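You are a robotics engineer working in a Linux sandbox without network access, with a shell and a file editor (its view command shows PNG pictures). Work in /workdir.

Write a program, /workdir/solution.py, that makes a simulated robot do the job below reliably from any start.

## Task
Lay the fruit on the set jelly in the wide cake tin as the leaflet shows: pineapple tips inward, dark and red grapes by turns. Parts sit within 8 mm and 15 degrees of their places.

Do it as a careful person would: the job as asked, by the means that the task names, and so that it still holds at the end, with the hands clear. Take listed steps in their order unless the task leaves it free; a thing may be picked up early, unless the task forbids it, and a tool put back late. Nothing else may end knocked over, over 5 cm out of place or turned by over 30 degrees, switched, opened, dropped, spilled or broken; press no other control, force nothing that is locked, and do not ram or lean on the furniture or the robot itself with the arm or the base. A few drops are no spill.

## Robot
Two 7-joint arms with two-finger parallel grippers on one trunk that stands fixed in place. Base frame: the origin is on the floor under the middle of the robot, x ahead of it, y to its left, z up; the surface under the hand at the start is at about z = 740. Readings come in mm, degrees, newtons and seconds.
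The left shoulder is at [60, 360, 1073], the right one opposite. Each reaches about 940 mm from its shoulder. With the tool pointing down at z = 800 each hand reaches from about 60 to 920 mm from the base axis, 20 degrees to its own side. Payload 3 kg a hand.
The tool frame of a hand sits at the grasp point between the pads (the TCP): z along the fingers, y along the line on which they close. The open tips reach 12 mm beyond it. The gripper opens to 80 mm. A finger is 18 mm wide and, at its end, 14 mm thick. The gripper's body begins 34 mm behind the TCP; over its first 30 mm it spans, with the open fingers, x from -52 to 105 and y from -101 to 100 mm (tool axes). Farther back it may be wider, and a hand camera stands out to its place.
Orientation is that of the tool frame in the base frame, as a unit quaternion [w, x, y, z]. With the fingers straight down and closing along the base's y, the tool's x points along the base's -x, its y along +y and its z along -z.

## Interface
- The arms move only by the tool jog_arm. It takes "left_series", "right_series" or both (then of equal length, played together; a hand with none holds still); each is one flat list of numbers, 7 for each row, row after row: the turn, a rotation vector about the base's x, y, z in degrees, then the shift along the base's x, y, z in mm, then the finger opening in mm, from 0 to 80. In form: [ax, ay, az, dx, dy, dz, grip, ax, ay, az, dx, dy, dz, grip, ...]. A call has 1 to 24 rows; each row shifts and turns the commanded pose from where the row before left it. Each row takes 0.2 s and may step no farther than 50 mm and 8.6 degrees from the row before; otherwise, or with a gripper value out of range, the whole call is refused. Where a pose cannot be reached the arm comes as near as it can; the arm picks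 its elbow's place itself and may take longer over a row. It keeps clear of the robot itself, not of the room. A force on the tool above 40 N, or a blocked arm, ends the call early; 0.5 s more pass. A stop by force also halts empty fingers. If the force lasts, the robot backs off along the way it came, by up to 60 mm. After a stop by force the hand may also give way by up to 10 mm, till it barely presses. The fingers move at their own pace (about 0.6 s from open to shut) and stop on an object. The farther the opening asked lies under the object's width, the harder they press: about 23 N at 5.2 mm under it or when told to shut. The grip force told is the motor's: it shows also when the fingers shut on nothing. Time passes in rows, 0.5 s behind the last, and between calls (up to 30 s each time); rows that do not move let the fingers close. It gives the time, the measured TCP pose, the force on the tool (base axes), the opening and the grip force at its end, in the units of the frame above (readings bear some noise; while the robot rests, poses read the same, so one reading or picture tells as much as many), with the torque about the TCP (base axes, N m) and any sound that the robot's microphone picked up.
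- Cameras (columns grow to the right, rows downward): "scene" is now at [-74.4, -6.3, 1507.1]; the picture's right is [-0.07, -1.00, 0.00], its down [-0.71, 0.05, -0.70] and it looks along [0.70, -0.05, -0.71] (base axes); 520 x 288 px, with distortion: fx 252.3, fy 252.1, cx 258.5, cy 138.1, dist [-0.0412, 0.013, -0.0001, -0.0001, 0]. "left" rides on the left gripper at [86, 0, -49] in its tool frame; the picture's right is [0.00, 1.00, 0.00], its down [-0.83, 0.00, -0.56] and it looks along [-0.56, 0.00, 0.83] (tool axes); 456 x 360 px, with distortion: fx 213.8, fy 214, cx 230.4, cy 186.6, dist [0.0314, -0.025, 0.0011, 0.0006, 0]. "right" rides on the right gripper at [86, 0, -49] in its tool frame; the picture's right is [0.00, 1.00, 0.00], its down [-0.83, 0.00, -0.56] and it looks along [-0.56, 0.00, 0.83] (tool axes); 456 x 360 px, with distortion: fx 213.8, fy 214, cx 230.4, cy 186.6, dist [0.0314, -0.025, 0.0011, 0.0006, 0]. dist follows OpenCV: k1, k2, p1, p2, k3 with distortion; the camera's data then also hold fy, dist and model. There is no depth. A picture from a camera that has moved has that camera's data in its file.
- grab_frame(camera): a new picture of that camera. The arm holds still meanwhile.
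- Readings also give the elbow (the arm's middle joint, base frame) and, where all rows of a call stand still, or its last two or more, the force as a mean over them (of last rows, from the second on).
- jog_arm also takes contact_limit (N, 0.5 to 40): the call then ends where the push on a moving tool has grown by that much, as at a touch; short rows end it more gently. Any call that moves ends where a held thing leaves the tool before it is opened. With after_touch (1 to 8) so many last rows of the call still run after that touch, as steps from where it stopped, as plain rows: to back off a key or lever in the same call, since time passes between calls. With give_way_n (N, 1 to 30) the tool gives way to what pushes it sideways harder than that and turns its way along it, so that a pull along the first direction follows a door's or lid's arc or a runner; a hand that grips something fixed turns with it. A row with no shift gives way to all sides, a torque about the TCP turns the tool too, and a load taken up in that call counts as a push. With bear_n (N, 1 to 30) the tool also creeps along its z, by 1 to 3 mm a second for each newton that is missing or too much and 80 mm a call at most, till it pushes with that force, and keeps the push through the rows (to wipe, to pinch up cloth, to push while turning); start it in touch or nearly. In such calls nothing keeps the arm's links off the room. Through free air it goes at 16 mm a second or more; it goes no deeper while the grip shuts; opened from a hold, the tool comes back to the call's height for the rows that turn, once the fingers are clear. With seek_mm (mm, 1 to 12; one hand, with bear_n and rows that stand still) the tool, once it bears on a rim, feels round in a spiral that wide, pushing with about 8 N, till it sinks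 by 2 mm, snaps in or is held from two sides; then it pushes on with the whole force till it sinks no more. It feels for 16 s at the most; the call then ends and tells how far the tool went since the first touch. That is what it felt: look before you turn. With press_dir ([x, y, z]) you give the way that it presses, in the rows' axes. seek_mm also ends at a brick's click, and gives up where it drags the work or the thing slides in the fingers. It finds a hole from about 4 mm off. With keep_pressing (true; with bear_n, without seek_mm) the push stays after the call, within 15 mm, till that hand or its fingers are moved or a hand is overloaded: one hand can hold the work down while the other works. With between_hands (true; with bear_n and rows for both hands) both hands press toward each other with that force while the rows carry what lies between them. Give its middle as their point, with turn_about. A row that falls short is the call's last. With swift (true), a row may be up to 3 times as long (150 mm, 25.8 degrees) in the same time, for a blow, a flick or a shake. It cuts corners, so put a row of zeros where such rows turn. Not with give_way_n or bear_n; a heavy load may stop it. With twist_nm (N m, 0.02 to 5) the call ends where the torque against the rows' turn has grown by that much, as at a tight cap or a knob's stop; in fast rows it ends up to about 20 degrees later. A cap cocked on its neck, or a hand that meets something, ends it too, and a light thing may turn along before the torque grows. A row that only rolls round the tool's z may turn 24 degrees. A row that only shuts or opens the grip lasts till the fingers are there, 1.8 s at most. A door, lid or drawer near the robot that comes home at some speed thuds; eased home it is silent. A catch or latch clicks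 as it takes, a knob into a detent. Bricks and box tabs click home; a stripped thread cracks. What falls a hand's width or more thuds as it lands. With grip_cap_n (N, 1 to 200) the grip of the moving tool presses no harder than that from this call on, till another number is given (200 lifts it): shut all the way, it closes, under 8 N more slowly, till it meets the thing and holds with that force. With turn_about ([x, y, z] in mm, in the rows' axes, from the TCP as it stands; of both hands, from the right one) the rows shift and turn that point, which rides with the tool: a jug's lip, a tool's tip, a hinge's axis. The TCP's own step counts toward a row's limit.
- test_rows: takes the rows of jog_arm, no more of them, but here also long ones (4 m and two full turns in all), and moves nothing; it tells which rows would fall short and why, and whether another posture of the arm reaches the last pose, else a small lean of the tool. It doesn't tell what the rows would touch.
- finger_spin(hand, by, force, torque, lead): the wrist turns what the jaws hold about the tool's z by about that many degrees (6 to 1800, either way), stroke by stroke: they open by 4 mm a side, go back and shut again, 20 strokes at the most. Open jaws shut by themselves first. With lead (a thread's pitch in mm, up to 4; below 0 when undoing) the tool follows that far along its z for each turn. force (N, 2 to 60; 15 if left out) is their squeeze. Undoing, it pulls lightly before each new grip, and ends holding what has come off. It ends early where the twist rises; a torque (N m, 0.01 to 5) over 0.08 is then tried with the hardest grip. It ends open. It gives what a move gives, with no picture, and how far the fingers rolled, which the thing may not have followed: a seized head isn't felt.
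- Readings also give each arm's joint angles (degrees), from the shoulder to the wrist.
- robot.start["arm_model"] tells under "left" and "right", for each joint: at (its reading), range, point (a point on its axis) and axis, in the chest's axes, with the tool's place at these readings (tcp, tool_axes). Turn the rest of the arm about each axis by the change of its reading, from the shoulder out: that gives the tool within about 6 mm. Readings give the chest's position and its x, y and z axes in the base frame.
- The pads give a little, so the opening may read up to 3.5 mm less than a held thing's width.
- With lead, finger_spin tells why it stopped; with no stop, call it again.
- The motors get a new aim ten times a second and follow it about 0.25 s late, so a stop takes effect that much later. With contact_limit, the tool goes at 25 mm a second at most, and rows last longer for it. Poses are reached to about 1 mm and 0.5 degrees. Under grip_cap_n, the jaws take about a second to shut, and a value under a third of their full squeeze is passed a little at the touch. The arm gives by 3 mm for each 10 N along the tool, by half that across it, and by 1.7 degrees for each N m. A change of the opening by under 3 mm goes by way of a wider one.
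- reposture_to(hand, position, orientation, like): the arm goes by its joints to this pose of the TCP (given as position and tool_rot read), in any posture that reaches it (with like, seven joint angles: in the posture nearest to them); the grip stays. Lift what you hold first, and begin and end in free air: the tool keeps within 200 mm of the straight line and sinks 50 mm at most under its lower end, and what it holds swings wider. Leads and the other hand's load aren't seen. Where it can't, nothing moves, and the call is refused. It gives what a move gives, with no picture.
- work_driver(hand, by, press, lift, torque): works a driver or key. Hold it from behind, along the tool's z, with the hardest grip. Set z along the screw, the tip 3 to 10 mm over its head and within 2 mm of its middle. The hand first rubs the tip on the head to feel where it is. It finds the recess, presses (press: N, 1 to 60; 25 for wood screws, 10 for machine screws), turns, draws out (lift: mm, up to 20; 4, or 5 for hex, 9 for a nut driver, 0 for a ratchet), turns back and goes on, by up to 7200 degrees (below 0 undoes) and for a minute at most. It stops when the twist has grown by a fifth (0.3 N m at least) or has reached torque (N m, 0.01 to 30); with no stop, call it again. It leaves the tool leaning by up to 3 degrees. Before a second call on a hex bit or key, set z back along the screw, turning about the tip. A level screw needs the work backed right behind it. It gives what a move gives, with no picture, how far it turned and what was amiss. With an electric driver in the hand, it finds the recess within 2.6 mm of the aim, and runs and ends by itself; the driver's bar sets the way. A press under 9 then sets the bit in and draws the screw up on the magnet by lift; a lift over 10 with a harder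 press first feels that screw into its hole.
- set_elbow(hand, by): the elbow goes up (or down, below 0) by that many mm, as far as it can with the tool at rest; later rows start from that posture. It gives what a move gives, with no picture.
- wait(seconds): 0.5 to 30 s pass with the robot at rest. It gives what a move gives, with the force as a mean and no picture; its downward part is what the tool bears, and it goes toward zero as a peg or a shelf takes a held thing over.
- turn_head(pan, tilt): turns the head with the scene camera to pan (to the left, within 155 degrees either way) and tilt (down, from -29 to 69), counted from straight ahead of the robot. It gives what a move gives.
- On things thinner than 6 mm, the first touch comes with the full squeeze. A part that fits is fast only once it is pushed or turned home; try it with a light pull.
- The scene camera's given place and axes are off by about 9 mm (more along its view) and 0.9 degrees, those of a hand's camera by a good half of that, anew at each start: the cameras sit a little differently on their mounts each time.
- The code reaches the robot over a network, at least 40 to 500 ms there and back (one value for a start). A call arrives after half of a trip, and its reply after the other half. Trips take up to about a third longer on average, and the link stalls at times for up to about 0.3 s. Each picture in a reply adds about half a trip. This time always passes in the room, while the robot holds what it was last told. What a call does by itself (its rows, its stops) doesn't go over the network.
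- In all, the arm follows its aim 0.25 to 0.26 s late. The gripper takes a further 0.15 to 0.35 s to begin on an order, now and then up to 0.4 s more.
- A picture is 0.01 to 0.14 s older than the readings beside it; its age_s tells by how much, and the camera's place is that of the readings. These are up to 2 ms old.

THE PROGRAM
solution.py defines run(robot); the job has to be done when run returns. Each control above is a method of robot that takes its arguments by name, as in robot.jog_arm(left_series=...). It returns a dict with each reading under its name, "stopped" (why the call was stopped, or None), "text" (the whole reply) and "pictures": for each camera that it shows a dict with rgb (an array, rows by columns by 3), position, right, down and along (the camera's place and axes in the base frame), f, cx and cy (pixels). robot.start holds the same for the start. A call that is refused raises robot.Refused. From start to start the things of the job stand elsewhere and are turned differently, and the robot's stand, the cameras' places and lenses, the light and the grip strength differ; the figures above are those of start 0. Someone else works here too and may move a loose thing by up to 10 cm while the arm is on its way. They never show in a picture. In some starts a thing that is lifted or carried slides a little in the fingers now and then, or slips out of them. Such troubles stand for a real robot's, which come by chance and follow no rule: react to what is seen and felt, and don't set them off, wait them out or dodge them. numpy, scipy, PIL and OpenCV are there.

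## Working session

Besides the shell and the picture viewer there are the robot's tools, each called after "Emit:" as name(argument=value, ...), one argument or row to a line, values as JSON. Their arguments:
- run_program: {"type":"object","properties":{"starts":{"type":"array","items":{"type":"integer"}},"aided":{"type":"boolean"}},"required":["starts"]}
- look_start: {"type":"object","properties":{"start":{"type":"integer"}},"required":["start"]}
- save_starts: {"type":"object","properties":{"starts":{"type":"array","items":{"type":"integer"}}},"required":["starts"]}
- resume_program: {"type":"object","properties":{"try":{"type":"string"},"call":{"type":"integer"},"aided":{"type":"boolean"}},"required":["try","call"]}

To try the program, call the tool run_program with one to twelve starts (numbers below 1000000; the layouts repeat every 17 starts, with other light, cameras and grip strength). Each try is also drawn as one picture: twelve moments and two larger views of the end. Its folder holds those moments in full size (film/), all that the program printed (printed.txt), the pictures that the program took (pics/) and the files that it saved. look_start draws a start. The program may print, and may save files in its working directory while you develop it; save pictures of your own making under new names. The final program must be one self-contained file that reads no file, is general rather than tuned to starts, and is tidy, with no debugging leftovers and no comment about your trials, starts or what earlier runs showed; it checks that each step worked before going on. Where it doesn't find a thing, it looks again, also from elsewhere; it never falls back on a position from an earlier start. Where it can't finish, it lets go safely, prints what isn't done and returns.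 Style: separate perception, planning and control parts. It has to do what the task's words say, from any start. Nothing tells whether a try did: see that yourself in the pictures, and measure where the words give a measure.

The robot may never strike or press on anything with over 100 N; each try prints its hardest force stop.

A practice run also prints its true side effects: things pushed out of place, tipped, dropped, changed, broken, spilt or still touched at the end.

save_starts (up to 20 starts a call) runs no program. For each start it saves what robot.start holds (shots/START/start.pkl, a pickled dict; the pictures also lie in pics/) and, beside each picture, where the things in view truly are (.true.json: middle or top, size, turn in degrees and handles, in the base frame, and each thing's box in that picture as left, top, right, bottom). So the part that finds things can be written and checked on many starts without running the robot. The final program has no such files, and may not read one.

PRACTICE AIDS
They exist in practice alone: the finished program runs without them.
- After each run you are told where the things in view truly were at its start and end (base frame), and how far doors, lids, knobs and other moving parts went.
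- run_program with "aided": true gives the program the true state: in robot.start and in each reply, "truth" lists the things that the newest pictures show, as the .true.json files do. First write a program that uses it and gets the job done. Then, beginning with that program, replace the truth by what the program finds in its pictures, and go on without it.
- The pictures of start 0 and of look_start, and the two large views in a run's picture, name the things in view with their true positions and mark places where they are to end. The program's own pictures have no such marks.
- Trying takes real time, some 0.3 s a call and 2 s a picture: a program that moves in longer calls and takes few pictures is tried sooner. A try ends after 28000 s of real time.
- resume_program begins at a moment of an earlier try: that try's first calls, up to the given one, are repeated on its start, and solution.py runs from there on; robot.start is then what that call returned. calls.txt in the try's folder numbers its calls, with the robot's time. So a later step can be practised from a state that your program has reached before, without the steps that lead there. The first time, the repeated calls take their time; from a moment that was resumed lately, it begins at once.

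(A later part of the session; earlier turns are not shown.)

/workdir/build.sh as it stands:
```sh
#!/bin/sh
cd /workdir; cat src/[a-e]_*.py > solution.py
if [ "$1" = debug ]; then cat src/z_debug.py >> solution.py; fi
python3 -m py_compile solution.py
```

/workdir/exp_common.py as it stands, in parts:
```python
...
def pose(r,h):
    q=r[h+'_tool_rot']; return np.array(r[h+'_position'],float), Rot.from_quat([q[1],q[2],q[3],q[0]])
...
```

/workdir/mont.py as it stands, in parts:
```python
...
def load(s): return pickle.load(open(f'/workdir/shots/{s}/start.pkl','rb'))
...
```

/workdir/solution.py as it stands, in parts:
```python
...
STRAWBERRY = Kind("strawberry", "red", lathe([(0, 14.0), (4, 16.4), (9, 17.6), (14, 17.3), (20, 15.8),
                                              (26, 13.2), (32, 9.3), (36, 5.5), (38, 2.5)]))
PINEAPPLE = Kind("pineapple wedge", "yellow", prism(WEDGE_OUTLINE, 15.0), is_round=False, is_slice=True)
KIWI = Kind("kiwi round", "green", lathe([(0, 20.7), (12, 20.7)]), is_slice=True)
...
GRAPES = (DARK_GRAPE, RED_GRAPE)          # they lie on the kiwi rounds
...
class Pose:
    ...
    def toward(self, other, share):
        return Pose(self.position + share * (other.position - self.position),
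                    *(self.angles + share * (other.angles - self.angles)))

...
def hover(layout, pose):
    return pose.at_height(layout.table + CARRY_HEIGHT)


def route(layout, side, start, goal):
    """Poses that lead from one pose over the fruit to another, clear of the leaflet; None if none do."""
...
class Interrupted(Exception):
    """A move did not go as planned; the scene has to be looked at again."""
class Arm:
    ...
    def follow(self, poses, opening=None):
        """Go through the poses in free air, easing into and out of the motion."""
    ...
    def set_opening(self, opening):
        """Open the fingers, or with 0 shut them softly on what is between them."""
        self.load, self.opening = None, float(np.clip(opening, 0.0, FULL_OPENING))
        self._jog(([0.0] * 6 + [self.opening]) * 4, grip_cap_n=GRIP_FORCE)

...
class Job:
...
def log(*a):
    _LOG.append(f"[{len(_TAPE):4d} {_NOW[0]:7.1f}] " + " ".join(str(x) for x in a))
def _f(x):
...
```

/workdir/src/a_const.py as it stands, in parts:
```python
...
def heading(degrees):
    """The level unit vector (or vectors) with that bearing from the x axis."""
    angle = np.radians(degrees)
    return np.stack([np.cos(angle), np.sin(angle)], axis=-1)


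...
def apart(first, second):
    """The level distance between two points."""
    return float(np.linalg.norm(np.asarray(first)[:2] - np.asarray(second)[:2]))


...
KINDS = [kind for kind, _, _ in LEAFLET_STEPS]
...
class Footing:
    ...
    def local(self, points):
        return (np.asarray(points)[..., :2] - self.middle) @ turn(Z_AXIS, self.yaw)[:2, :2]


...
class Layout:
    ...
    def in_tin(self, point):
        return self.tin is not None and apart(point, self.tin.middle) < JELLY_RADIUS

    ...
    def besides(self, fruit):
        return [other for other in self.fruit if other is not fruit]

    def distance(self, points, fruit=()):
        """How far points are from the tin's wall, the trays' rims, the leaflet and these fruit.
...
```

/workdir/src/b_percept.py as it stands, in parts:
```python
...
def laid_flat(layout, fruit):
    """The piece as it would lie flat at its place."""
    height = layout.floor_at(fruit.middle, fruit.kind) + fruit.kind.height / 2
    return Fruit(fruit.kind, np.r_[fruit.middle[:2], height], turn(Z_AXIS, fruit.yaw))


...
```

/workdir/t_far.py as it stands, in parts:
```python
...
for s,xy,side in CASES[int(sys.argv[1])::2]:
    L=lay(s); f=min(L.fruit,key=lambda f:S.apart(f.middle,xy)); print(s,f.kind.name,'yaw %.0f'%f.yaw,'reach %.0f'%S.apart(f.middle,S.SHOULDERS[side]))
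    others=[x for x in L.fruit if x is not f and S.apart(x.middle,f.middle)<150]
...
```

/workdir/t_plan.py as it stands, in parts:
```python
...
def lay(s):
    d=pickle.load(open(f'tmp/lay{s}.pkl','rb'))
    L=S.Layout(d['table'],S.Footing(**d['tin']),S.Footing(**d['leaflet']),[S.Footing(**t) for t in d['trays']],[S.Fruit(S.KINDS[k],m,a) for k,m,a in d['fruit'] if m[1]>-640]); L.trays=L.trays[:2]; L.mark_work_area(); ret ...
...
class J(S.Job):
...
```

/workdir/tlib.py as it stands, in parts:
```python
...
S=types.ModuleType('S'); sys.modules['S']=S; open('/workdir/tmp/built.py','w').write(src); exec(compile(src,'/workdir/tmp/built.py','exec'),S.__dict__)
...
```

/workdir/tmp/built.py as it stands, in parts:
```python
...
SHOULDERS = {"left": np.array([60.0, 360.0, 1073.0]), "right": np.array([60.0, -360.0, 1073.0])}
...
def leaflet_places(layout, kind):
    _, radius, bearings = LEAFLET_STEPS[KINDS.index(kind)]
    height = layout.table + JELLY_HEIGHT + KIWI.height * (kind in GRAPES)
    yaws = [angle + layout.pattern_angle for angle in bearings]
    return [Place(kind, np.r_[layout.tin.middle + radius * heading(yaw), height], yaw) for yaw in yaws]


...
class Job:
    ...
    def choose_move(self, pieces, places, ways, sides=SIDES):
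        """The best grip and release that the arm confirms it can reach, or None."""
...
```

```bash
cd /workdir && cat > t_moved.py <<'E'
"""displace one piece by 50..100 mm to a free spot; can the planner lay it?"""
from t_plan import *
rng=np.random.default_rng(int(sys.argv[1])); T=float(sys.argv[2]); t0=time.time(); n=bad=0; far=0
while time.time()-t0<T:
    s=int(rng.integers(17)); L=lay(s); f=L.fruit[rng.integers(len(L.fruit))]
    p=f.middle[:2]+rng.uniform(50,100)*S.heading(rng.uniform(0,360))
    g=S.laid_flat(L,S.replace(f,middle=np.r_[p,0])); 
    if L.in_tin(p) or L.distance(g.points,L.besides(f)).min()<4: continue
    n+=1
    reach=min(S.apart(p,S.SHOULDERS[h]) for h in S.SIDES)
    if reach<760 and rng.random()>0.15: continue
    L.fruit=[o for o in L.besides(f) if S.KINDS.index(o.kind)>=S.KINDS.index(f.kind)]+[g]
    j=J(L); places=S.leaflet_places(L,f.kind)[:1]
    m=j.choose_move([g],places,[False,True])
    if m is None:
        bad+=1; print(s,f.kind.name,np.round(f.middle[:2]),'->',np.round(p),'reach %.0f'%reach,'leaf',np.round(L.leaflet.local(p)),'tray' if g.foot>L.table+2 else '',flush=True)
print('n',n,'bad',bad)
E
export OMP_NUM_THREADS=1; (python3 t_moved.py 1 500 > tmp/p0.txt 2>&1 & python3 t_moved.py 2 500 > tmp/p1.txt 2>&1; wait); cat tmp/p0.txt tmp/p1.txt | sort -k1,1n | cut -c1-110
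```

```text
0 kiwi round [824.  -5.] -> [887.  21.] reach 894 leaf [-138.  -43.] 
0 strawberry [929. 388.] -> [1003.  365.] reach 943 leaf [-29. 304.] 
0 strawberry [929. 388.] -> [1014.  338.] reach 954 leaf [-17. 277.] 
0 strawberry [929. 388.] -> [954. 452.] reach 899 leaf [-79. 390.] 
0 strawberry [929. 388.] -> [989. 377.] reach 929 leaf [-43. 315.] 
n 1518 bad 50
n 1764 bad 57
1 dark grape half [905. 418.] -> [929. 368.] reach 869 leaf [  8. 231.] 
1 dark grape half [905. 418.] -> [952. 485.] reach 901 leaf [ 32. 348.] 
1 dark grape half [905. 418.] -> [953. 441.] reach 897 leaf [ 33. 303.] 
1 dark grape half [905. 418.] -> [969. 471.] reach 916 leaf [ 49. 333.] 
1 dark grape half [905. 418.] -> [970. 487.] reach 919 leaf [ 50. 349.] 
1 dark grape half [905. 418.] -> [986. 432.] reach 929 leaf [ 66. 294.] 
1 strawberry [888. 479.] -> [941. 397.] reach 882 leaf [ 20. 260.] 
1 strawberry [888. 479.] -> [952. 511.] reach 905 leaf [ 33. 373.] 
2 dark grape half [910. 379.] -> [968. 357.] reach 908 leaf [ 37. 249.] 
2 dark grape half [910. 379.] -> [984. 402.] reach 925 leaf [ 52. 295.] 
2 dark grape half [910. 379.] -> [996. 356.] reach 936 leaf [ 65. 250.] 
2 kiwi round [ 869. -185.] -> [ 929. -136.] reach 898 leaf [  16. -245.] 
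2 kiwi round [ 869. -185.] -> [ 930. -153.] reach 894 leaf [  17. -261.] 
2 kiwi round [ 869. -185.] -> [ 955. -197.] reach 910 leaf [  44. -304.] 
3 dark grape half [867. 583.] -> [924. 533.] reach 881 leaf [  3. 233.] 
3 dark grape half [867. 583.] -> [930. 658.] reach 919 leaf [ 11. 358.] 
3 dark grape half [867. 583.] -> [933. 590.] reach 903 leaf [ 13. 290.] 
3 dark grape half [867. 583.] -> [950. 583.] reach 917 leaf [ 29. 283.] 
3 dark grape half [867. 583.] -> [954. 612.] reach 929 leaf [ 34. 312.] 
3 dark grape half [867. 583.] -> [960. 558.] reach 922 leaf [ 39. 258.] 
3 red grape half [844.  -3.] -> [889.  35.] reach 890 leaf [ -39. -264.] 
3 red grape half [844.  -3.] -> [891.  44.] reach 889 leaf [ -37. -255.] 
3 red grape half [844.  -3.] -> [896. -12.] reach 905 leaf [ -33. -312.] 
3 red grape half [844.  -3.] -> [913.  30.] reach 914 leaf [ -15. -270.] 
3 red grape half [844.  -3.] -> [932. -22.] reach 935 leaf [   3. -322.] 
5 kiwi round [837. -93.] -> [ 918. -105.] reach 895 leaf [   8. -304.] 
5 kiwi round [837. -93.] -> [ 925. -118.] reach 898 leaf [  15. -317.] 
5 kiwi round [837. -93.] -> [921. -74.] reach 908 leaf [  11. -273.] 
5 pineapple wedge [891. 499.] -> [933. 470.] reach 880 leaf [ 20. 271.] 
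5 pineapple wedge [891. 499.] -> [935. 587.] reach 904 leaf [ 21. 388.] 
5 pineapple wedge [891. 499.] -> [956. 449.] reach 900 leaf [ 43. 250.] 
5 pineapple wedge [891. 499.] -> [979. 501.] reach 930 leaf [ 66. 302.] 
6 pineapple wedge [911. 299.] -> [955. 350.] reach 895 leaf [ 40. 298.] 
6 pineapple wedge [911. 299.] -> [960. 318.] reach 901 leaf [ 44. 266.] 
6 pineapple wedge [911. 299.] -> [970. 321.] reach 911 leaf [ 55. 269.] 
6 pineapple wedge [911. 299.] -> [981. 369.] reach 921 leaf [ 65. 317.] 
8 kiwi round [ 918. -172.] -> [ 968. -178.] reach 926 leaf [  42. -291.] 
8 kiwi round [ 918. -172.] -> [1006. -203.] reach 959 leaf [  80. -316.] 
8 strawberry [888. 443.] -> [930. 356.] reach 870 leaf [ 14. 243.] 
8 strawberry [888. 443.] -> [948. 520.] reach 902 leaf [ 35. 407.] 
8 strawberry [888. 443.] -> [950. 501.] reach 901 leaf [ 36. 388.] 
8 strawberry [888. 443.] -> [951. 503.] reach 903 leaf [ 38. 390.] 
8 strawberry [888. 443.] -> [958. 452.] reach 902 leaf [ 43. 339.] 
9 kiwi round [ 888. -174.] -> [ 938. -162.] reach 900 leaf [  24. -263.] 
9 kiwi round [ 888. -174.] -> [ 943. -161.] reach 905 leaf [  29. -262.] 
9 kiwi round [ 888. -174.] -> [ 973. -163.] reach 934 leaf [  59. -264.] 
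9 kiwi round [ 888. -174.] -> [ 976. -191.] reach 931 leaf [  62. -292.] 
9 pineapple wedge [862. 538.] -> [930. 598.] reach 902 leaf [ 21. 498.] 
9 pineapple wedge [862. 538.] -> [954. 570.] reach 918 leaf [ 45. 470.] 
9 pineapple wedge [862. 538.] -> [959. 516.] reach 912 leaf [ 50. 416.] 
10 dark grape half [867. 594.] -> [930. 621.] reach 908 leaf [ 18. 421.] 
10 dark grape half [867. 594.] -> [932. 611.] reach 907 leaf [ 20. 411.] 
10 dark grape half [867. 594.] -> [939. 658.] reach 928 leaf [ 27. 459.] 
10 dark grape half [867. 594.] -> [945. 637.] reach 927 leaf [ 33. 438.] 
10 dark grape half [882. 637.] -> [887. 734.] reach 908 leaf [-24. 535.] 
10 dark grape half [882. 637.] -> [925. 667.] reach 918 leaf [ 14. 467.] 
10 dark grape half [882. 637.] -> [940. 617.] reach 916 leaf [ 28. 417.] 
10 dark grape half [882. 637.] -> [940. 642.] reach 924 leaf [ 28. 443.] 
10 dark grape half [882. 637.] -> [942. 643.] reach 926 leaf [ 30. 443.] 
10 dark grape half [882. 637.] -> [954. 656.] reach 942 leaf [ 43. 456.] 
10 dark grape half [882. 637.] -> [954. 657.] reach 942 leaf [ 43. 457.] 
10 dark grape half [882. 637.] -> [958. 649.] reach 943 leaf [ 46. 449.] 
10 dark grape half [882. 637.] -> [971. 603.] reach 943 leaf [ 59. 404.] 
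10 kiwi round [823. -92.] -> [ 923. -102.] reach 900 leaf [   9. -302.] 
10 pineapple wedge [902. 469.] -> [937. 545.] reach 896 leaf [ 25. 345.] 
10 pineapple wedge [902. 469.] -> [960. 507.] reach 912 leaf [ 48. 307.] 
10 pineapple wedge [902. 469.] -> [972. 440.] reach 915 leaf [ 60. 240.] 
12 pineapple wedge [868. 536.] -> [945. 558.] reach 907 leaf [ 29. 341.] 
13 strawberry [887. 604.] -> [934. 661.] reach 924 leaf [-43. 468.] 
13 strawberry [887. 604.] -> [935. 670.] reach 929 leaf [-41. 478.] 
13 strawberry [887. 604.] -> [939. 572.] reach 904 leaf [-39. 380.] 
13 strawberry [887. 604.] -> [965. 608.] reach 938 leaf [-12. 415.] 
13 strawberry [887. 604.] -> [969. 569.] reach 932 leaf [ -9. 377.] 
13 strawberry [887. 604.] -> [970. 587.] reach 938 leaf [ -7. 394.] 
13 strawberry [887. 604.] -> [975. 635.] reach 955 leaf [ -2. 442.] 
14 dark grape half [867. 381.] -> [907. 344.] reach 847 leaf [ -9. 231.] 
14 dark grape half [867. 381.] -> [954. 355.] reach 894 leaf [ 39. 241.] 
14 kiwi round [ 869. -176.] -> [ 938. -174.] reach 898 leaf [  11. -288.] 
14 kiwi round [ 869. -176.] -> [ 945. -219.] reach 896 leaf [  17. -334.] 
14 kiwi round [ 869. -176.] -> [ 950. -185.] reach 907 leaf [  22. -300.] 
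14 kiwi round [ 869. -176.] -> [ 959. -202.] reach 913 leaf [  31. -316.] 
14 kiwi round [ 869. -176.] -> [ 964. -153.] reach 927 leaf [  37. -267.] 
14 pineapple wedge [878. 574.] -> [916. 658.] reach 906 leaf [  7. 544.] 
14 pineapple wedge [878. 574.] -> [917. 634.] reach 900 leaf [  8. 520.] 
14 pineapple wedge [878. 574.] -> [932. 584.] reach 901 leaf [ 22. 470.] 
14 pineapple wedge [878. 574.] -> [940. 629.] reach 920 leaf [ 31. 515.] 
14 pineapple wedge [878. 574.] -> [942. 574.] reach 907 leaf [ 32. 459.] 
14 pineapple wedge [878. 574.] -> [950. 564.] reach 913 leaf [ 40. 450.] 
14 pineapple wedge [878. 574.] -> [963. 596.] reach 933 leaf [ 53. 481.] 
14 strawberry [921. 427.] -> [942. 364.] reach 882 leaf [ 28. 250.] 
14 strawberry [921. 427.] -> [946. 377.] reach 886 leaf [ 31. 263.] 
14 strawberry [921. 427.] -> [950. 495.] reach 900 leaf [ 38. 380.] 
14 strawberry [921. 427.] -> [966. 359.] reach 906 leaf [ 51. 244.] 
14 strawberry [921. 427.] -> [989. 390.] reach 929 leaf [ 74. 275.] 
14 strawberry [921. 427.] -> [999. 458.] reach 944 leaf [ 87. 342.] 
15 pineapple wedge [913. 528.] -> [941. 612.] reach 917 leaf [ -2. 442.] 
15 pineapple wedge [913. 528.] -> [959. 593.] reach 929 leaf [ 17. 424.] 
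15 pineapple wedge [913. 528.] -> [970. 520.] reach 924 leaf [ 30. 351.] 
15 pineapple wedge [913. 528.] -> [990. 555.] reach 950 leaf [ 48. 387.] 
16 pineapple wedge [855. 437.] -> [947. 418.] reach 889 leaf [ 15. 246.] 
16 red grape half [ 864. -260.] -> [ 952. -225.] reach 902 leaf [  39. -397.] 
16 red grape half [ 864. -260.] -> [ 958. -269.] reach 902 leaf [  46. -441.] 
```

```bash
cd /workdir && cat > src/z_fault.py <<'E'


# ---------------------------------------------------------------- fault injection (practice only)
_LIMIT = 2400
_dl3 = Job.deliver
_FAULTS = {}
def _dl4(self, release, was_askew):
    arm = self.arm
    if not _FAULTS:
        rng = np.random.default_rng(int(abs(arm.pose.position.sum() * 1000)) % 100000)
        _FAULTS.update(rng=rng, due={STRAWBERRY: 1, (KIWI, PINEAPPLE)[int(rng.random() < 0.3)]: int(rng.integers(3, 7)), GRAPES[int(rng.integers(2))]: int(rng.integers(1, 4))})
    kind, rng = arm.load.kind, _FAULTS["rng"]
    if kind in _FAULTS["due"] and not release.place.is_stopover:
        _FAULTS["due"][kind] -= 1
        if _FAULTS["due"][kind] == 0:
            goal = hover(self.layout, release.pose)
            way = route(self.layout, arm.side, arm.pose, goal)
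            if len(way) == 1:
                length = apart(arm.pose.position, goal.position)
                left = rng.uniform(0, min(length, 200))
                stop = arm.pose.toward(goal, 1 - left / length)
                arm.follow([arm.pose.toward(goal, max(0.0, 1 - (left + 50) / length))])
                width, arm.load = arm.width, None
                log("FAULT drop", kind.name, _f(stop))
                arm.follow([stop], min(80, width + 10))
                arm.set_opening(0.0)
                raise Interrupted(f"FAULT {kind.name}")
    return _dl3(self, release, was_askew)
Job.deliver = _dl4
E
./build.sh debug && cat src/z_fault.py >> solution.py && python3 -m py_compile solution.py
```

```text
(no output)
```

Emit:
run_program(
  starts=[204,207,208,211,215,217,219,220],
  aided=true,
)

```text
start 204: the program ran to its end; ended at 1299 s after 771 calls; force stops 0; side effects: none; picture: runs/027_start204/film.png
truly, at the start (base frame, mm): wide cake tin middle [636.0, 98.0, 759.0], turned -6.0 degrees; pineapple wedge middle [750.0, 385.0, 751.0], turned -155.0 degrees; kiwi round middle [720.0, -311.0, 746.0], turned -96.0 degrees; pineapple wedge middle [675.0, 350.0, 751.0], turned -84.0 degrees; kiwi round middle [838.0, -361.0, 746.0], turned 66.0 degrees; pineapple wedge middle [837.0, 376.0, 751.0], turned 42.0 degrees; kiwi round middle [628.0, -345.0, 746.0], turned -127.0 degrees; pineapple wedge middle [523.0, 287.0, 747.0], turned 87.0 degrees; kiwi round middle [825.0, -5.0, 746.0], turned 113.0 degrees; pineapple wedge middle [819.0, 117.0, 747.0], turned -96.0 degrees; kiwi round middle [666.0, -181.0, 750.0], turned -72.0 degrees; pineapple wedge middle [762.0, 533.0, 747.0], turned 23.0 degrees; kiwi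 round middle [586.0, -212.0, 746.0], turned -131.0 degrees; dark grape half middle [576.0, 313.0, 748.0], turned 6.0 degrees; red grape half middle [838.0, -232.0, 752.0], turned -1.0 degrees; dark grape half middle [880.0, 279.0, 752.0], turned 65.0 degrees
truly, at the end (base frame, mm): wide cake tin middle [635.0, 100.0, 759.0], turned -7.0 degrees; pineapple wedge middle [560.0, 98.0, 763.0], turned 179.0 degrees; kiwi round middle [575.0, 63.0, 762.0], turned -77.0 degrees; pineapple wedge middle [671.0, 36.0, 763.0], turned -60.0 degrees; kiwi round middle [699.0, 136.0, 762.0], turned -4.0 degrees; pineapple wedge middle [600.0, 165.0, 763.0], turned 121.0 degrees; kiwi round middle [635.0, 29.0, 762.0], turned -107.0 degrees; pineapple wedge middle [675.0, 165.0, 763.0], turned 61.0 degrees; kiwi round middle [635.0, 173.0, 762.0], turned 61.0 degrees; pineapple wedge middle [596.0, 34.0, 763.0], turned -122.0 degrees; kiwi round middle [698.0, 64.0, 762.0], turned -62.0 degrees; pineapple wedge middle [712.0, 98.0, 763.0], turned -3.0 degrees; kiwi round middle [573.0, 136.0, 762.0], turned -125.0 degrees; dark grape half middle [637.0, 27.0, 776.0], turned 6.0 degrees; red grape half middle [575.0, 62.0, 776.0], turned 3.0 degrees; dark grape half middle [698.0, 134.0, 776.0], turned 65.0 degrees
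Looking again: FAULT strawberry.
Looking again: the pineapple wedge has slipped out.
Looking again: the kiwi round has slipped out.
Looking again: FAULT kiwi round.
Looking again: the kiwi round has slipped out.
Looking again: it is not sure how the dark grape half lies.
Looking again: the red grape half does not show as expected.
Looking again: FAULT red grape half.
Looking again: it is not sure how the red grape half lies.
Looking again: it is not sure how the red grape half lies.
Looking again: it is not sure how the red grape half lies.
The fruit lies in the tin as the leaflet shows.
calls 769 time 1299 cpu 169

start 207: the program ran to its end; ended at 2359 s after 1358 calls; force stops 1, the hardest at 40 N; side effects: none; picture: runs/027_start207/film.png
truly, at the start (base frame, mm): wide cake tin middle [650.0, 310.0, 759.0], turned -92.0 degrees; pineapple wedge middle [656.0, 741.0, 747.0], turned -30.0 degrees; kiwi round middle [558.0, -1.0, 750.0], turned -57.0 degrees; pineapple wedge middle [547.0, 771.0, 747.0], turned 30.0 degrees; kiwi round middle [430.0, 18.0, 746.0], turned 102.0 degrees; pineapple wedge middle [365.0, 470.0, 747.0], turned -150.0 degrees; kiwi round middle [758.0, -51.0, 750.0], turned -111.0 degrees; pineapple wedge middle [478.0, 354.0, 747.0], turned -126.0 degrees; kiwi round middle [607.0, -115.0, 746.0], turned 1.0 degrees; pineapple wedge middle [619.0, 647.0, 751.0], turned 95.0 degrees; kiwi round middle [764.0, 79.0, 750.0], turned -1.0 degrees; pineapple wedge middle [620.0, 566.0, 751.0], turned -8.0 degrees; kiwi round middle [667.0, 112.0, 750.0], turned -139.0 degrees; dark grape half middle [868.0, 583.0, 748.0], turned 21.0 degrees; red grape half middle [484.0, 91.0, 748.0], turned -37.0 degrees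; dark grape half middle [721.0, 736.0, 748.0], turned -68.0 degrees
truly, at the end (base frame, mm): wide cake tin middle [652.0, 311.0, 759.0], turned -92.0 degrees; pineapple wedge middle [727.0, 312.0, 763.0], turned -4.0 degrees; kiwi round middle [653.0, 237.0, 762.0], turned -105.0 degrees; pineapple wedge middle [690.0, 373.0, 763.0], turned 60.0 degrees; kiwi round middle [591.0, 346.0, 762.0], turned 90.0 degrees; pineapple wedge middle [576.0, 311.0, 763.0], turned -180.0 degrees; kiwi round middle [714.0, 277.0, 762.0], turned 13.0 degrees; pineapple wedge middle [614.0, 245.0, 763.0], turned -117.0 degrees; kiwi round middle [650.0, 382.0, 762.0], turned 34.0 degrees; pineapple wedge middle [615.0, 377.0, 763.0], turned 122.0 degrees; kiwi round middle [591.0, 275.0, 762.0], turned -11.0 degrees; pineapple wedge middle [691.0, 246.0, 763.0], turned -61.0 degrees; kiwi round middle [714.0, 346.0, 762.0], turned -129.0 degrees; dark grape half middle [715.0, 346.0, 776.0], turned -9.0 degrees; red grape half middle [716.0, 274.0, 776.0], turned 54.0 degrees; dark grape half middle [591.0, 346.0, 776.0], turned -89.0 degrees
Looking again: FAULT strawberry.
Looking again: it is not sure how the strawberry lies.
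Looking again: the fingers did not get the pineapple wedge.
Looking again: the pineapple wedge does not show as expected.
Looking again: the kiwi round has slipped out.
Looking again: the kiwi round has slipped out.
Looking again: the kiwi round has slipped out.
Looking again: FAULT red grape half.
Looking again: the fingers did not get the red grape half.
Looking again: the fingers did not get the red grape half.
Looking again: the fingers met something on their way down.
Looking again: the fingers met something on their way down.
Looking again: the fingers met something on their way down.
Looking again: the fingers met something on their way down.
Looking again: the fingers met something on their way down.
Looking again: the fingers met something on their way down.
Looking again: the fingers did not get the red grape half.
Looking again: the fingers did not get the red grape half.
Looking again: the fingers met something on their way down.
Looking again: the fingers met something on their way down.
Looking again: the fingers met something on their way down.
Looking again: the fingers met something on their way down.
Looking again: the fingers met something on their way down.
Looking again: the fingers met something on their way down.
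Looking again: the fingers did not get the red grape half.
Looking again: the fingers met something on their way down.
Looking again: the red grape half has slipped out.
Looking again: the fingers did not get the red grape half.
Looking again: it is not sure how the red grape half lies.
Looking again: it is not sure how the red grape half lies.
The fruit lies in the tin as the leaflet shows.
calls 1356 time 2359 cpu 580

start 208: the program ran to its end; ended at 967 s after 644 calls; force stops 0; side effects: none; picture: runs/027_start208/film.png
truly, at the start (base frame, mm): wide cake tin middle [640.0, 160.0, 759.0], turned -94.0 degrees; pineapple wedge middle [473.0, 140.0, 747.0], turned -79.0 degrees; kiwi round middle [461.0, -33.0, 746.0], turned -51.0 degrees; pineapple wedge middle [540.0, 353.0, 751.0], turned 80.0 degrees; kiwi round middle [743.0, -30.0, 750.0], turned -122.0 degrees; pineapple wedge middle [555.0, 430.0, 751.0], turned -86.0 degrees; kiwi round middle [785.0, -290.0, 746.0], turned -63.0 degrees; pineapple wedge middle [445.0, 487.0, 747.0], turned 15.0 degrees; kiwi round middle [492.0, -184.0, 746.0], turned 163.0 degrees; pineapple wedge middle [693.0, 492.0, 751.0], turned 175.0 degrees; kiwi round middle [572.0, -78.0, 750.0], turned 24.0 degrees; pineapple wedge middle [595.0, 352.0, 751.0], turned -47.0 degrees; kiwi round middle [676.0, -277.0, 746.0], turned 67.0 degrees; dark grape half middle [427.0, 340.0, 748.0], turned -105.0 degrees; red grape half middle [604.0, -17.0, 752.0], turned 71.0 degrees; dark grape half middle [735.0, 390.0, 752.0], turned -3.0 degrees
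truly, at the end (base frame, mm): wide cake tin middle [640.0, 161.0, 759.0], turned -94.0 degrees; pineapple wedge middle [600.0, 95.0, 763.0], turned -118.0 degrees; kiwi round middle [577.0, 198.0, 762.0], turned -51.0 degrees; pineapple wedge middle [565.0, 160.0, 763.0], turned -180.0 degrees; kiwi round middle [703.0, 196.0, 762.0], turned -30.0 degrees; pineapple wedge middle [674.0, 226.0, 763.0], turned 60.0 degrees; kiwi round middle [577.0, 122.0, 762.0], turned -123.0 degrees; pineapple wedge middle [715.0, 162.0, 763.0], turned -2.0 degrees; kiwi round middle [639.0, 233.0, 762.0], turned 143.0 degrees; pineapple wedge middle [603.0, 228.0, 763.0], turned 119.0 degrees; kiwi round middle [640.0, 88.0, 762.0], turned 3.0 degrees; pineapple wedge middle [677.0, 95.0, 763.0], turned -61.0 degrees; kiwi round middle [703.0, 124.0, 762.0], turned -13.0 degrees; dark grape half middle [639.0, 92.0, 776.0], turned -106.0 degrees; red grape half middle [701.0, 125.0, 776.0], turned -179.0 degrees; dark grape half middle [579.0, 200.0, 776.0], turned 27.0 degrees
Looking again: FAULT strawberry.
Looking again: the pineapple wedge does not show as expected.
Looking again: the pineapple wedge does not show as expected.
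Looking again: the pineapple wedge does not show as expected.
Looking again: FAULT kiwi round.
Looking again: it is not sure how the kiwi round lies.
Looking again: FAULT red grape half.
Looking again: it is not sure how the red grape half lies.
Looking again: it is not sure how the red grape half lies.
The fruit lies in the tin as the leaflet shows.
calls 642 time 967 cpu 78

start 211: the program ran to its end; ended at 1027 s after 643 calls; force stops 0; side effects: none; picture: runs/027_start211/film.png
truly, at the start (base frame, mm): wide cake tin middle [641.0, 57.0, 759.0], turned -93.0 degrees; pineapple wedge middle [670.0, 478.0, 747.0], turned 156.0 degrees; kiwi round middle [575.0, -215.0, 750.0], turned -90.0 degrees; pineapple wedge middle [493.0, 497.0, 747.0], turned -29.0 degrees; kiwi round middle [553.0, -138.0, 750.0], turned 103.0 degrees; pineapple wedge middle [575.0, 515.0, 747.0], turned 62.0 degrees; kiwi round middle [676.0, -233.0, 750.0], turned 109.0 degrees; pineapple wedge middle [551.0, 397.0, 751.0], turned -113.0 degrees; kiwi round middle [408.0, -342.0, 746.0], turned 47.0 degrees; pineapple wedge middle [498.0, 327.0, 747.0], turned -101.0 degrees; kiwi round middle [776.0, -146.0, 750.0], turned 174.0 degrees; pineapple wedge middle [737.0, 296.0, 751.0], turned 86.0 degrees; kiwi round middle [679.0, -139.0, 750.0], turned 150.0 degrees; dark grape half middle [844.0, 377.0, 748.0], turned 96.0 degrees; red grape half middle [484.0, -8.0, 748.0], turned -150.0 degrees; dark grape half middle [613.0, 283.0, 752.0], turned -64.0 degrees
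truly, at the end (base frame, mm): wide cake tin middle [640.0, 56.0, 759.0], turned -93.0 degrees; pineapple wedge middle [565.0, 56.0, 763.0], turned 180.0 degrees; kiwi round middle [639.0, -16.0, 762.0], turned -80.0 degrees; pineapple wedge middle [715.0, 54.0, 763.0], turned 0.0 degrees; kiwi round middle [577.0, 24.0, 762.0], turned 163.0 degrees; pineapple wedge middle [679.0, 123.0, 763.0], turned 61.0 degrees; kiwi round middle [638.0, 128.0, 762.0], turned 140.0 degrees; pineapple wedge middle [602.0, 120.0, 763.0], turned 119.0 degrees; kiwi round middle [701.0, 20.0, 762.0], turned 107.0 degrees; pineapple wedge middle [603.0, -8.0, 763.0], turned -120.0 degrees; kiwi round middle [701.0, 94.0, 762.0], turned -96.0 degrees; pineapple wedge middle [679.0, -11.0, 763.0], turned -60.0 degrees; kiwi round middle [578.0, 93.0, 762.0], turned 119.0 degrees; dark grape half middle [579.0, 90.0, 776.0], turned 144.0 degrees; red grape half middle [702.0, 22.0, 776.0], turned -150.0 degrees; dark grape half middle [640.0, -16.0, 776.0], turned -64.0 degrees
Looking again: FAULT strawberry.
Looking again: it is not sure how the strawberry lies.
Looking again: it is not sure how the strawberry lies.
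Looking again: it is not sure how the strawberry lies.
Looking again: the pineapple wedge does not show as expected.
Looking again: the fingers did not get the pineapple wedge.
Looking again: the pineapple wedge does not show as expected.
Looking again: FAULT pineapple wedge.
Looking again: FAULT dark grape half.
The fruit lies in the tin as the leaflet shows.
calls 641 time 1027 cpu 81

start 215: the program ran to its end; ended at 1245 s after 724 calls; force stops 0; side effects: none; picture: runs/027_start215/film.png
truly, at the start (base frame, mm): wide cake tin middle [650.0, 101.0, 759.0], turned 93.0 degrees; pineapple wedge middle [595.0, 290.0, 751.0], turned 44.0 degrees; kiwi round middle [802.0, -320.0, 746.0], turned 77.0 degrees; pineapple wedge middle [376.0, 344.0, 747.0], turned 128.0 degrees; kiwi round middle [461.0, -206.0, 746.0], turned 32.0 degrees; pineapple wedge middle [761.0, 276.0, 751.0], turned 16.0 degrees; kiwi round middle [480.0, -86.0, 746.0], turned -53.0 degrees; pineapple wedge middle [534.0, 506.0, 747.0], turned 33.0 degrees; kiwi round middle [613.0, -88.0, 750.0], turned 62.0 degrees; pineapple wedge middle [452.0, 381.0, 747.0], turned -59.0 degrees; kiwi round middle [712.0, -124.0, 750.0], turned -152.0 degrees; pineapple wedge middle [820.0, 514.0, 747.0], turned 47.0 degrees; kiwi round middle [769.0, -249.0, 750.0], turned 5.0 degrees; dark grape half middle [726.0, 530.0, 748.0], turned -14.0 degrees; red grape half middle [438.0, -1.0, 748.0], turned -50.0 degrees; dark grape half middle [638.0, 379.0, 752.0], turned 87.0 degrees
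truly, at the end (base frame, mm): wide cake tin middle [650.0, 100.0, 759.0], turned 93.0 degrees; pineapple wedge middle [727.0, 101.0, 763.0], turned 1.0 degrees; kiwi round middle [585.0, 60.0, 762.0], turned 128.0 degrees; pineapple wedge middle [617.0, 166.0, 763.0], turned 120.0 degrees; kiwi round middle [649.0, 29.0, 762.0], turned 32.0 degrees; pineapple wedge middle [573.0, 103.0, 763.0], turned -177.0 degrees; kiwi round middle [711.0, 63.0, 762.0], turned 17.0 degrees; pineapple wedge middle [612.0, 35.0, 763.0], turned -119.0 degrees; kiwi round middle [650.0, 173.0, 762.0], turned 12.0 degrees; pineapple wedge middle [689.0, 37.0, 763.0], turned -61.0 degrees; kiwi round middle [588.0, 137.0, 762.0], turned -92.0 degrees; pineapple wedge middle [689.0, 164.0, 763.0], turned 63.0 degrees; kiwi round middle [712.0, 137.0, 762.0], turned -25.0 degrees; dark grape half middle [713.0, 136.0, 776.0], turned 46.0 degrees; red grape half middle [586.0, 61.0, 776.0], turned -49.0 degrees; dark grape half middle [590.0, 134.0, 776.0], turned 147.0 degrees
Looking again: FAULT strawberry.
Looking again: FAULT pineapple wedge.
Looking again: it is not sure how the pineapple wedge lies.
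Looking again: it is not sure how the pineapple wedge lies.
Looking again: the pineapple wedge does not show as expected.
Looking again: the pineapple wedge has slipped out.
Looking again: FAULT red grape half.
Looking again: the red grape half has slipped out.
Looking again: the fingers did not get the red grape half.
Looking again: it is not sure how the red grape half lies.
Looking again: it is not sure how the red grape half lies.
The fruit lies in the tin as the leaflet shows.
calls 722 time 1245 cpu 198

start 217: the program ran to its end; ended at 879 s after 555 calls; force stops 0; side effects: none; picture: runs/027_start217/film.png
truly, at the start (base frame, mm): wide cake tin middle [698.0, 196.0, 759.0], turned -85.0 degrees; pineapple wedge middle [800.0, 654.0, 747.0], turned -142.0 degrees; kiwi round middle [726.0, -6.0, 750.0], turned -79.0 degrees; pineapple wedge middle [623.0, 429.0, 751.0], turned -132.0 degrees; kiwi round middle [637.0, 25.0, 750.0], turned 81.0 degrees; pineapple wedge middle [732.0, 396.0, 751.0], turned 6.0 degrees; kiwi round middle [515.0, 188.0, 746.0], turned 117.0 degrees; pineapple wedge middle [547.0, 586.0, 747.0], turned 17.0 degrees; kiwi round middle [456.0, -151.0, 746.0], turned 130.0 degrees; pineapple wedge middle [745.0, 529.0, 751.0], turned -130.0 degrees; kiwi round middle [687.0, -248.0, 746.0], turned 71.0 degrees; pineapple wedge middle [809.0, 408.0, 751.0], turned -8.0 degrees; kiwi round middle [790.0, -66.0, 750.0], turned -11.0 degrees; dark grape half middle [712.0, 627.0, 748.0], turned 172.0 degrees; red grape half middle [624.0, -164.0, 752.0], turned -28.0 degrees; dark grape half middle [513.0, 361.0, 748.0], turned -23.0 degrees
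truly, at the end (base frame, mm): wide cake tin middle [698.0, 197.0, 759.0], turned -85.0 degrees; pineapple wedge middle [660.0, 260.0, 763.0], turned 117.0 degrees; kiwi round middle [760.0, 161.0, 762.0], turned -89.0 degrees; pineapple wedge middle [624.0, 198.0, 763.0], turned 180.0 degrees; kiwi round middle [636.0, 159.0, 762.0], turned 111.0 degrees; pineapple wedge middle [734.0, 131.0, 763.0], turned -64.0 degrees; kiwi round middle [698.0, 270.0, 762.0], turned 107.0 degrees; pineapple wedge middle [736.0, 263.0, 763.0], turned 60.0 degrees; kiwi round middle [760.0, 234.0, 762.0], turned -170.0 degrees; pineapple wedge middle [660.0, 133.0, 763.0], turned -120.0 degrees; kiwi round middle [698.0, 125.0, 762.0], turned -110.0 degrees; pineapple wedge middle [772.0, 199.0, 763.0], turned -2.0 degrees; kiwi round middle [636.0, 233.0, 762.0], turned 30.0 degrees; dark grape half middle [635.0, 233.0, 776.0], turned 172.0 degrees; red grape half middle [698.0, 270.0, 776.0], turned -28.0 degrees; dark grape half middle [698.0, 126.0, 776.0], turned -22.0 degrees
Looking again: FAULT strawberry.
Looking again: it is not sure how the strawberry lies.
Looking again: FAULT pineapple wedge.
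Looking again: it is not sure how the pineapple wedge lies.
Looking again: FAULT dark grape half.
The fruit lies in the tin as the leaflet shows.
calls 553 time 879 cpu 73

start 219: the program ran to its end; ended at 943 s after 606 calls; force stops 0; side effects: none; picture: runs/027_start219/film.png
truly, at the start (base frame, mm): wide cake tin middle [660.0, 210.0, 759.0], turned -89.0 degrees; pineapple wedge middle [764.0, 539.0, 751.0], turned 67.0 degrees; kiwi round middle [690.0, -234.0, 746.0], turned 96.0 degrees; pineapple wedge middle [657.0, 483.0, 751.0], turned 80.0 degrees; kiwi round middle [497.0, -174.0, 746.0], turned -138.0 degrees; pineapple wedge middle [537.0, 633.0, 747.0], turned 121.0 degrees; kiwi round middle [418.0, 69.0, 746.0], turned 168.0 degrees; pineapple wedge middle [915.0, 529.0, 747.0], turned -144.0 degrees; kiwi round middle [739.0, -72.0, 750.0], turned -49.0 degrees; pineapple wedge middle [437.0, 378.0, 747.0], turned -6.0 degrees; kiwi round middle [620.0, -252.0, 746.0], turned -22.0 degrees; pineapple wedge middle [449.0, 261.0, 747.0], turned 174.0 degrees; kiwi round middle [591.0, -81.0, 750.0], turned 9.0 degrees; dark grape half middle [710.0, 475.0, 752.0], turned -10.0 degrees; red grape half middle [814.0, -112.0, 748.0], turned -70.0 degrees; dark grape half middle [788.0, 615.0, 748.0], turned -10.0 degrees
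truly, at the end (base frame, mm): wide cake tin middle [660.0, 210.0, 759.0], turned -89.0 degrees; pineapple wedge middle [697.0, 146.0, 763.0], turned -59.0 degrees; kiwi round middle [597.0, 173.0, 762.0], turned 160.0 degrees; pineapple wedge middle [696.0, 273.0, 763.0], turned 62.0 degrees; kiwi round middle [722.0, 247.0, 762.0], turned 141.0 degrees; pineapple wedge middle [735.0, 210.0, 763.0], turned 2.0 degrees; kiwi round middle [722.0, 175.0, 762.0], turned 168.0 degrees; pineapple wedge middle [623.0, 143.0, 763.0], turned -121.0 degrees; kiwi round middle [660.0, 137.0, 762.0], turned -49.0 degrees; pineapple wedge middle [622.0, 275.0, 763.0], turned 120.0 degrees; kiwi round middle [663.0, 282.0, 762.0], turned -12.0 degrees; pineapple wedge middle [588.0, 210.0, 763.0], turned 178.0 degrees; kiwi round middle [595.0, 247.0, 762.0], turned 40.0 degrees; dark grape half middle [661.0, 139.0, 776.0], turned -81.0 degrees; red grape half middle [599.0, 173.0, 776.0], turned -110.0 degrees; dark grape half middle [597.0, 247.0, 776.0], turned -30.0 degrees
Looking again: FAULT strawberry.
Looking again: the pineapple wedge does not show as expected.
Looking again: the pineapple wedge does not show as expected.
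Looking again: FAULT kiwi round.
Looking again: FAULT dark grape half.
Looking again: it is not sure how the dark grape half lies.
The fruit lies in the tin as the leaflet shows.
calls 604 time 943 cpu 79

start 220: the program ran to its end; ended at 930 s after 576 calls; force stops 0; side effects: none; picture: runs/027_start220/film.png
truly, at the start (base frame, mm): wide cake tin middle [628.0, 147.0, 759.0], turned -90.0 degrees; pineapple wedge middle [372.0, 395.0, 747.0], turned -67.0 degrees; kiwi round middle [553.0, -112.0, 750.0], turned 92.0 degrees; pineapple wedge middle [626.0, 364.0, 751.0], turned -138.0 degrees; kiwi round middle [683.0, -166.0, 750.0], turned -23.0 degrees; pineapple wedge middle [854.0, 437.0, 747.0], turned 71.0 degrees; kiwi round middle [677.0, -61.0, 750.0], turned 102.0 degrees; pineapple wedge middle [483.0, 337.0, 747.0], turned 123.0 degrees; kiwi round middle [452.0, 26.0, 746.0], turned 86.0 degrees; pineapple wedge middle [594.0, 601.0, 747.0], turned -120.0 degrees; kiwi round middle [662.0, -312.0, 746.0], turned 25.0 degrees; pineapple wedge middle [475.0, 403.0, 747.0], turned 145.0 degrees; kiwi round middle [391.0, -113.0, 746.0], turned -50.0 degrees; dark grape half middle [736.0, 398.0, 752.0], turned 61.0 degrees; red grape half middle [456.0, -89.0, 748.0], turned 50.0 degrees; dark grape half middle [554.0, 479.0, 752.0], turned 37.0 degrees
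truly, at the end (base frame, mm): wide cake tin middle [627.0, 150.0, 759.0], turned -90.0 degrees; pineapple wedge middle [665.0, 84.0, 763.0], turned -62.0 degrees; kiwi round middle [564.0, 114.0, 762.0], turned 176.0 degrees; pineapple wedge middle [552.0, 151.0, 763.0], turned -179.0 degrees; kiwi round middle [689.0, 185.0, 762.0], turned -43.0 degrees; pineapple wedge middle [700.0, 147.0, 763.0], turned 0.0 degrees; kiwi round middle [690.0, 114.0, 762.0], turned 102.0 degrees; pineapple wedge middle [666.0, 213.0, 763.0], turned 59.0 degrees; kiwi round middle [565.0, 188.0, 762.0], turned 86.0 degrees; pineapple wedge middle [589.0, 85.0, 763.0], turned -121.0 degrees; kiwi round middle [626.0, 78.0, 762.0], turned 56.0 degrees; pineapple wedge middle [588.0, 217.0, 763.0], turned 122.0 degrees; kiwi round middle [630.0, 219.0, 762.0], turned -120.0 degrees; dark grape half middle [625.0, 77.0, 776.0], turned 60.0 degrees; red grape half middle [629.0, 221.0, 776.0], turned 70.0 degrees; dark grape half middle [689.0, 185.0, 776.0], turned -74.0 degrees
Looking again: FAULT strawberry.
Looking again: it is not sure how the strawberry lies.
Looking again: FAULT kiwi round.
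Looking again: the fingers did not get the kiwi round.
Looking again: FAULT dark grape half.
The fruit lies in the tin as the leaflet shows.
calls 574 time 930 cpu 76
```

```bash
cd /workdir; wc -l src/*.py; cat build.sh
```

```text
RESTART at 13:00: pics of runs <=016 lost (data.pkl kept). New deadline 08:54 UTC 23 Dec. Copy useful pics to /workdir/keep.
Exp 016: grape stable at tilt 100,135,162,180; strawberry on side 107; wedge on end/side 90. Grip lean -28 -> release +50 (78 deg) rights strawberry, wedge; grape needs 2+ steps. Grape dropped on flat table stays upright 9/9.
Design: single view = glance (confirm/refine only); study(point) = 3 views + multi-view review (6-DOF), strays first, clear-the-way fallback.
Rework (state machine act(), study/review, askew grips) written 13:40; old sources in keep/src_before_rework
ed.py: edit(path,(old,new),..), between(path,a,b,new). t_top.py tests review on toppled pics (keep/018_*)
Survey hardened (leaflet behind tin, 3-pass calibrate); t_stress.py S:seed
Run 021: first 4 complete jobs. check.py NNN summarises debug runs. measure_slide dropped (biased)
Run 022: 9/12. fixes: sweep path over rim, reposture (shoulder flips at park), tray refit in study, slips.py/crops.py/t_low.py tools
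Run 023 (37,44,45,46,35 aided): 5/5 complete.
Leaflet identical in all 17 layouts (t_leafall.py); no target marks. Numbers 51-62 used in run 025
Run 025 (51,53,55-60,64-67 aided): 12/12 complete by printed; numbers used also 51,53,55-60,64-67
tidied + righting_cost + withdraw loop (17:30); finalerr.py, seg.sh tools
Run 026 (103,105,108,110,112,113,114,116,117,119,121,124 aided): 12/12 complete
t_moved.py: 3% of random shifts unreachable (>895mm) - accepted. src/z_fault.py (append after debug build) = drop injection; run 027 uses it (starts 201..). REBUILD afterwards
   229 src/a_const.py
   662 src/b_percept.py
   520 src/c_plan.py
   129 src/d_ctrl.py
   364 src/e_job.py
   117 src/z_debug.py
    29 src/z_fault.py
  2050 total
#!/bin/sh
cd /workdir; cat src/[a-e]_*.py > solution.py
if [ "$1" = debug ]; then cat src/z_debug.py >> solution.py; fi
python3 -m py_compile solution.py
```

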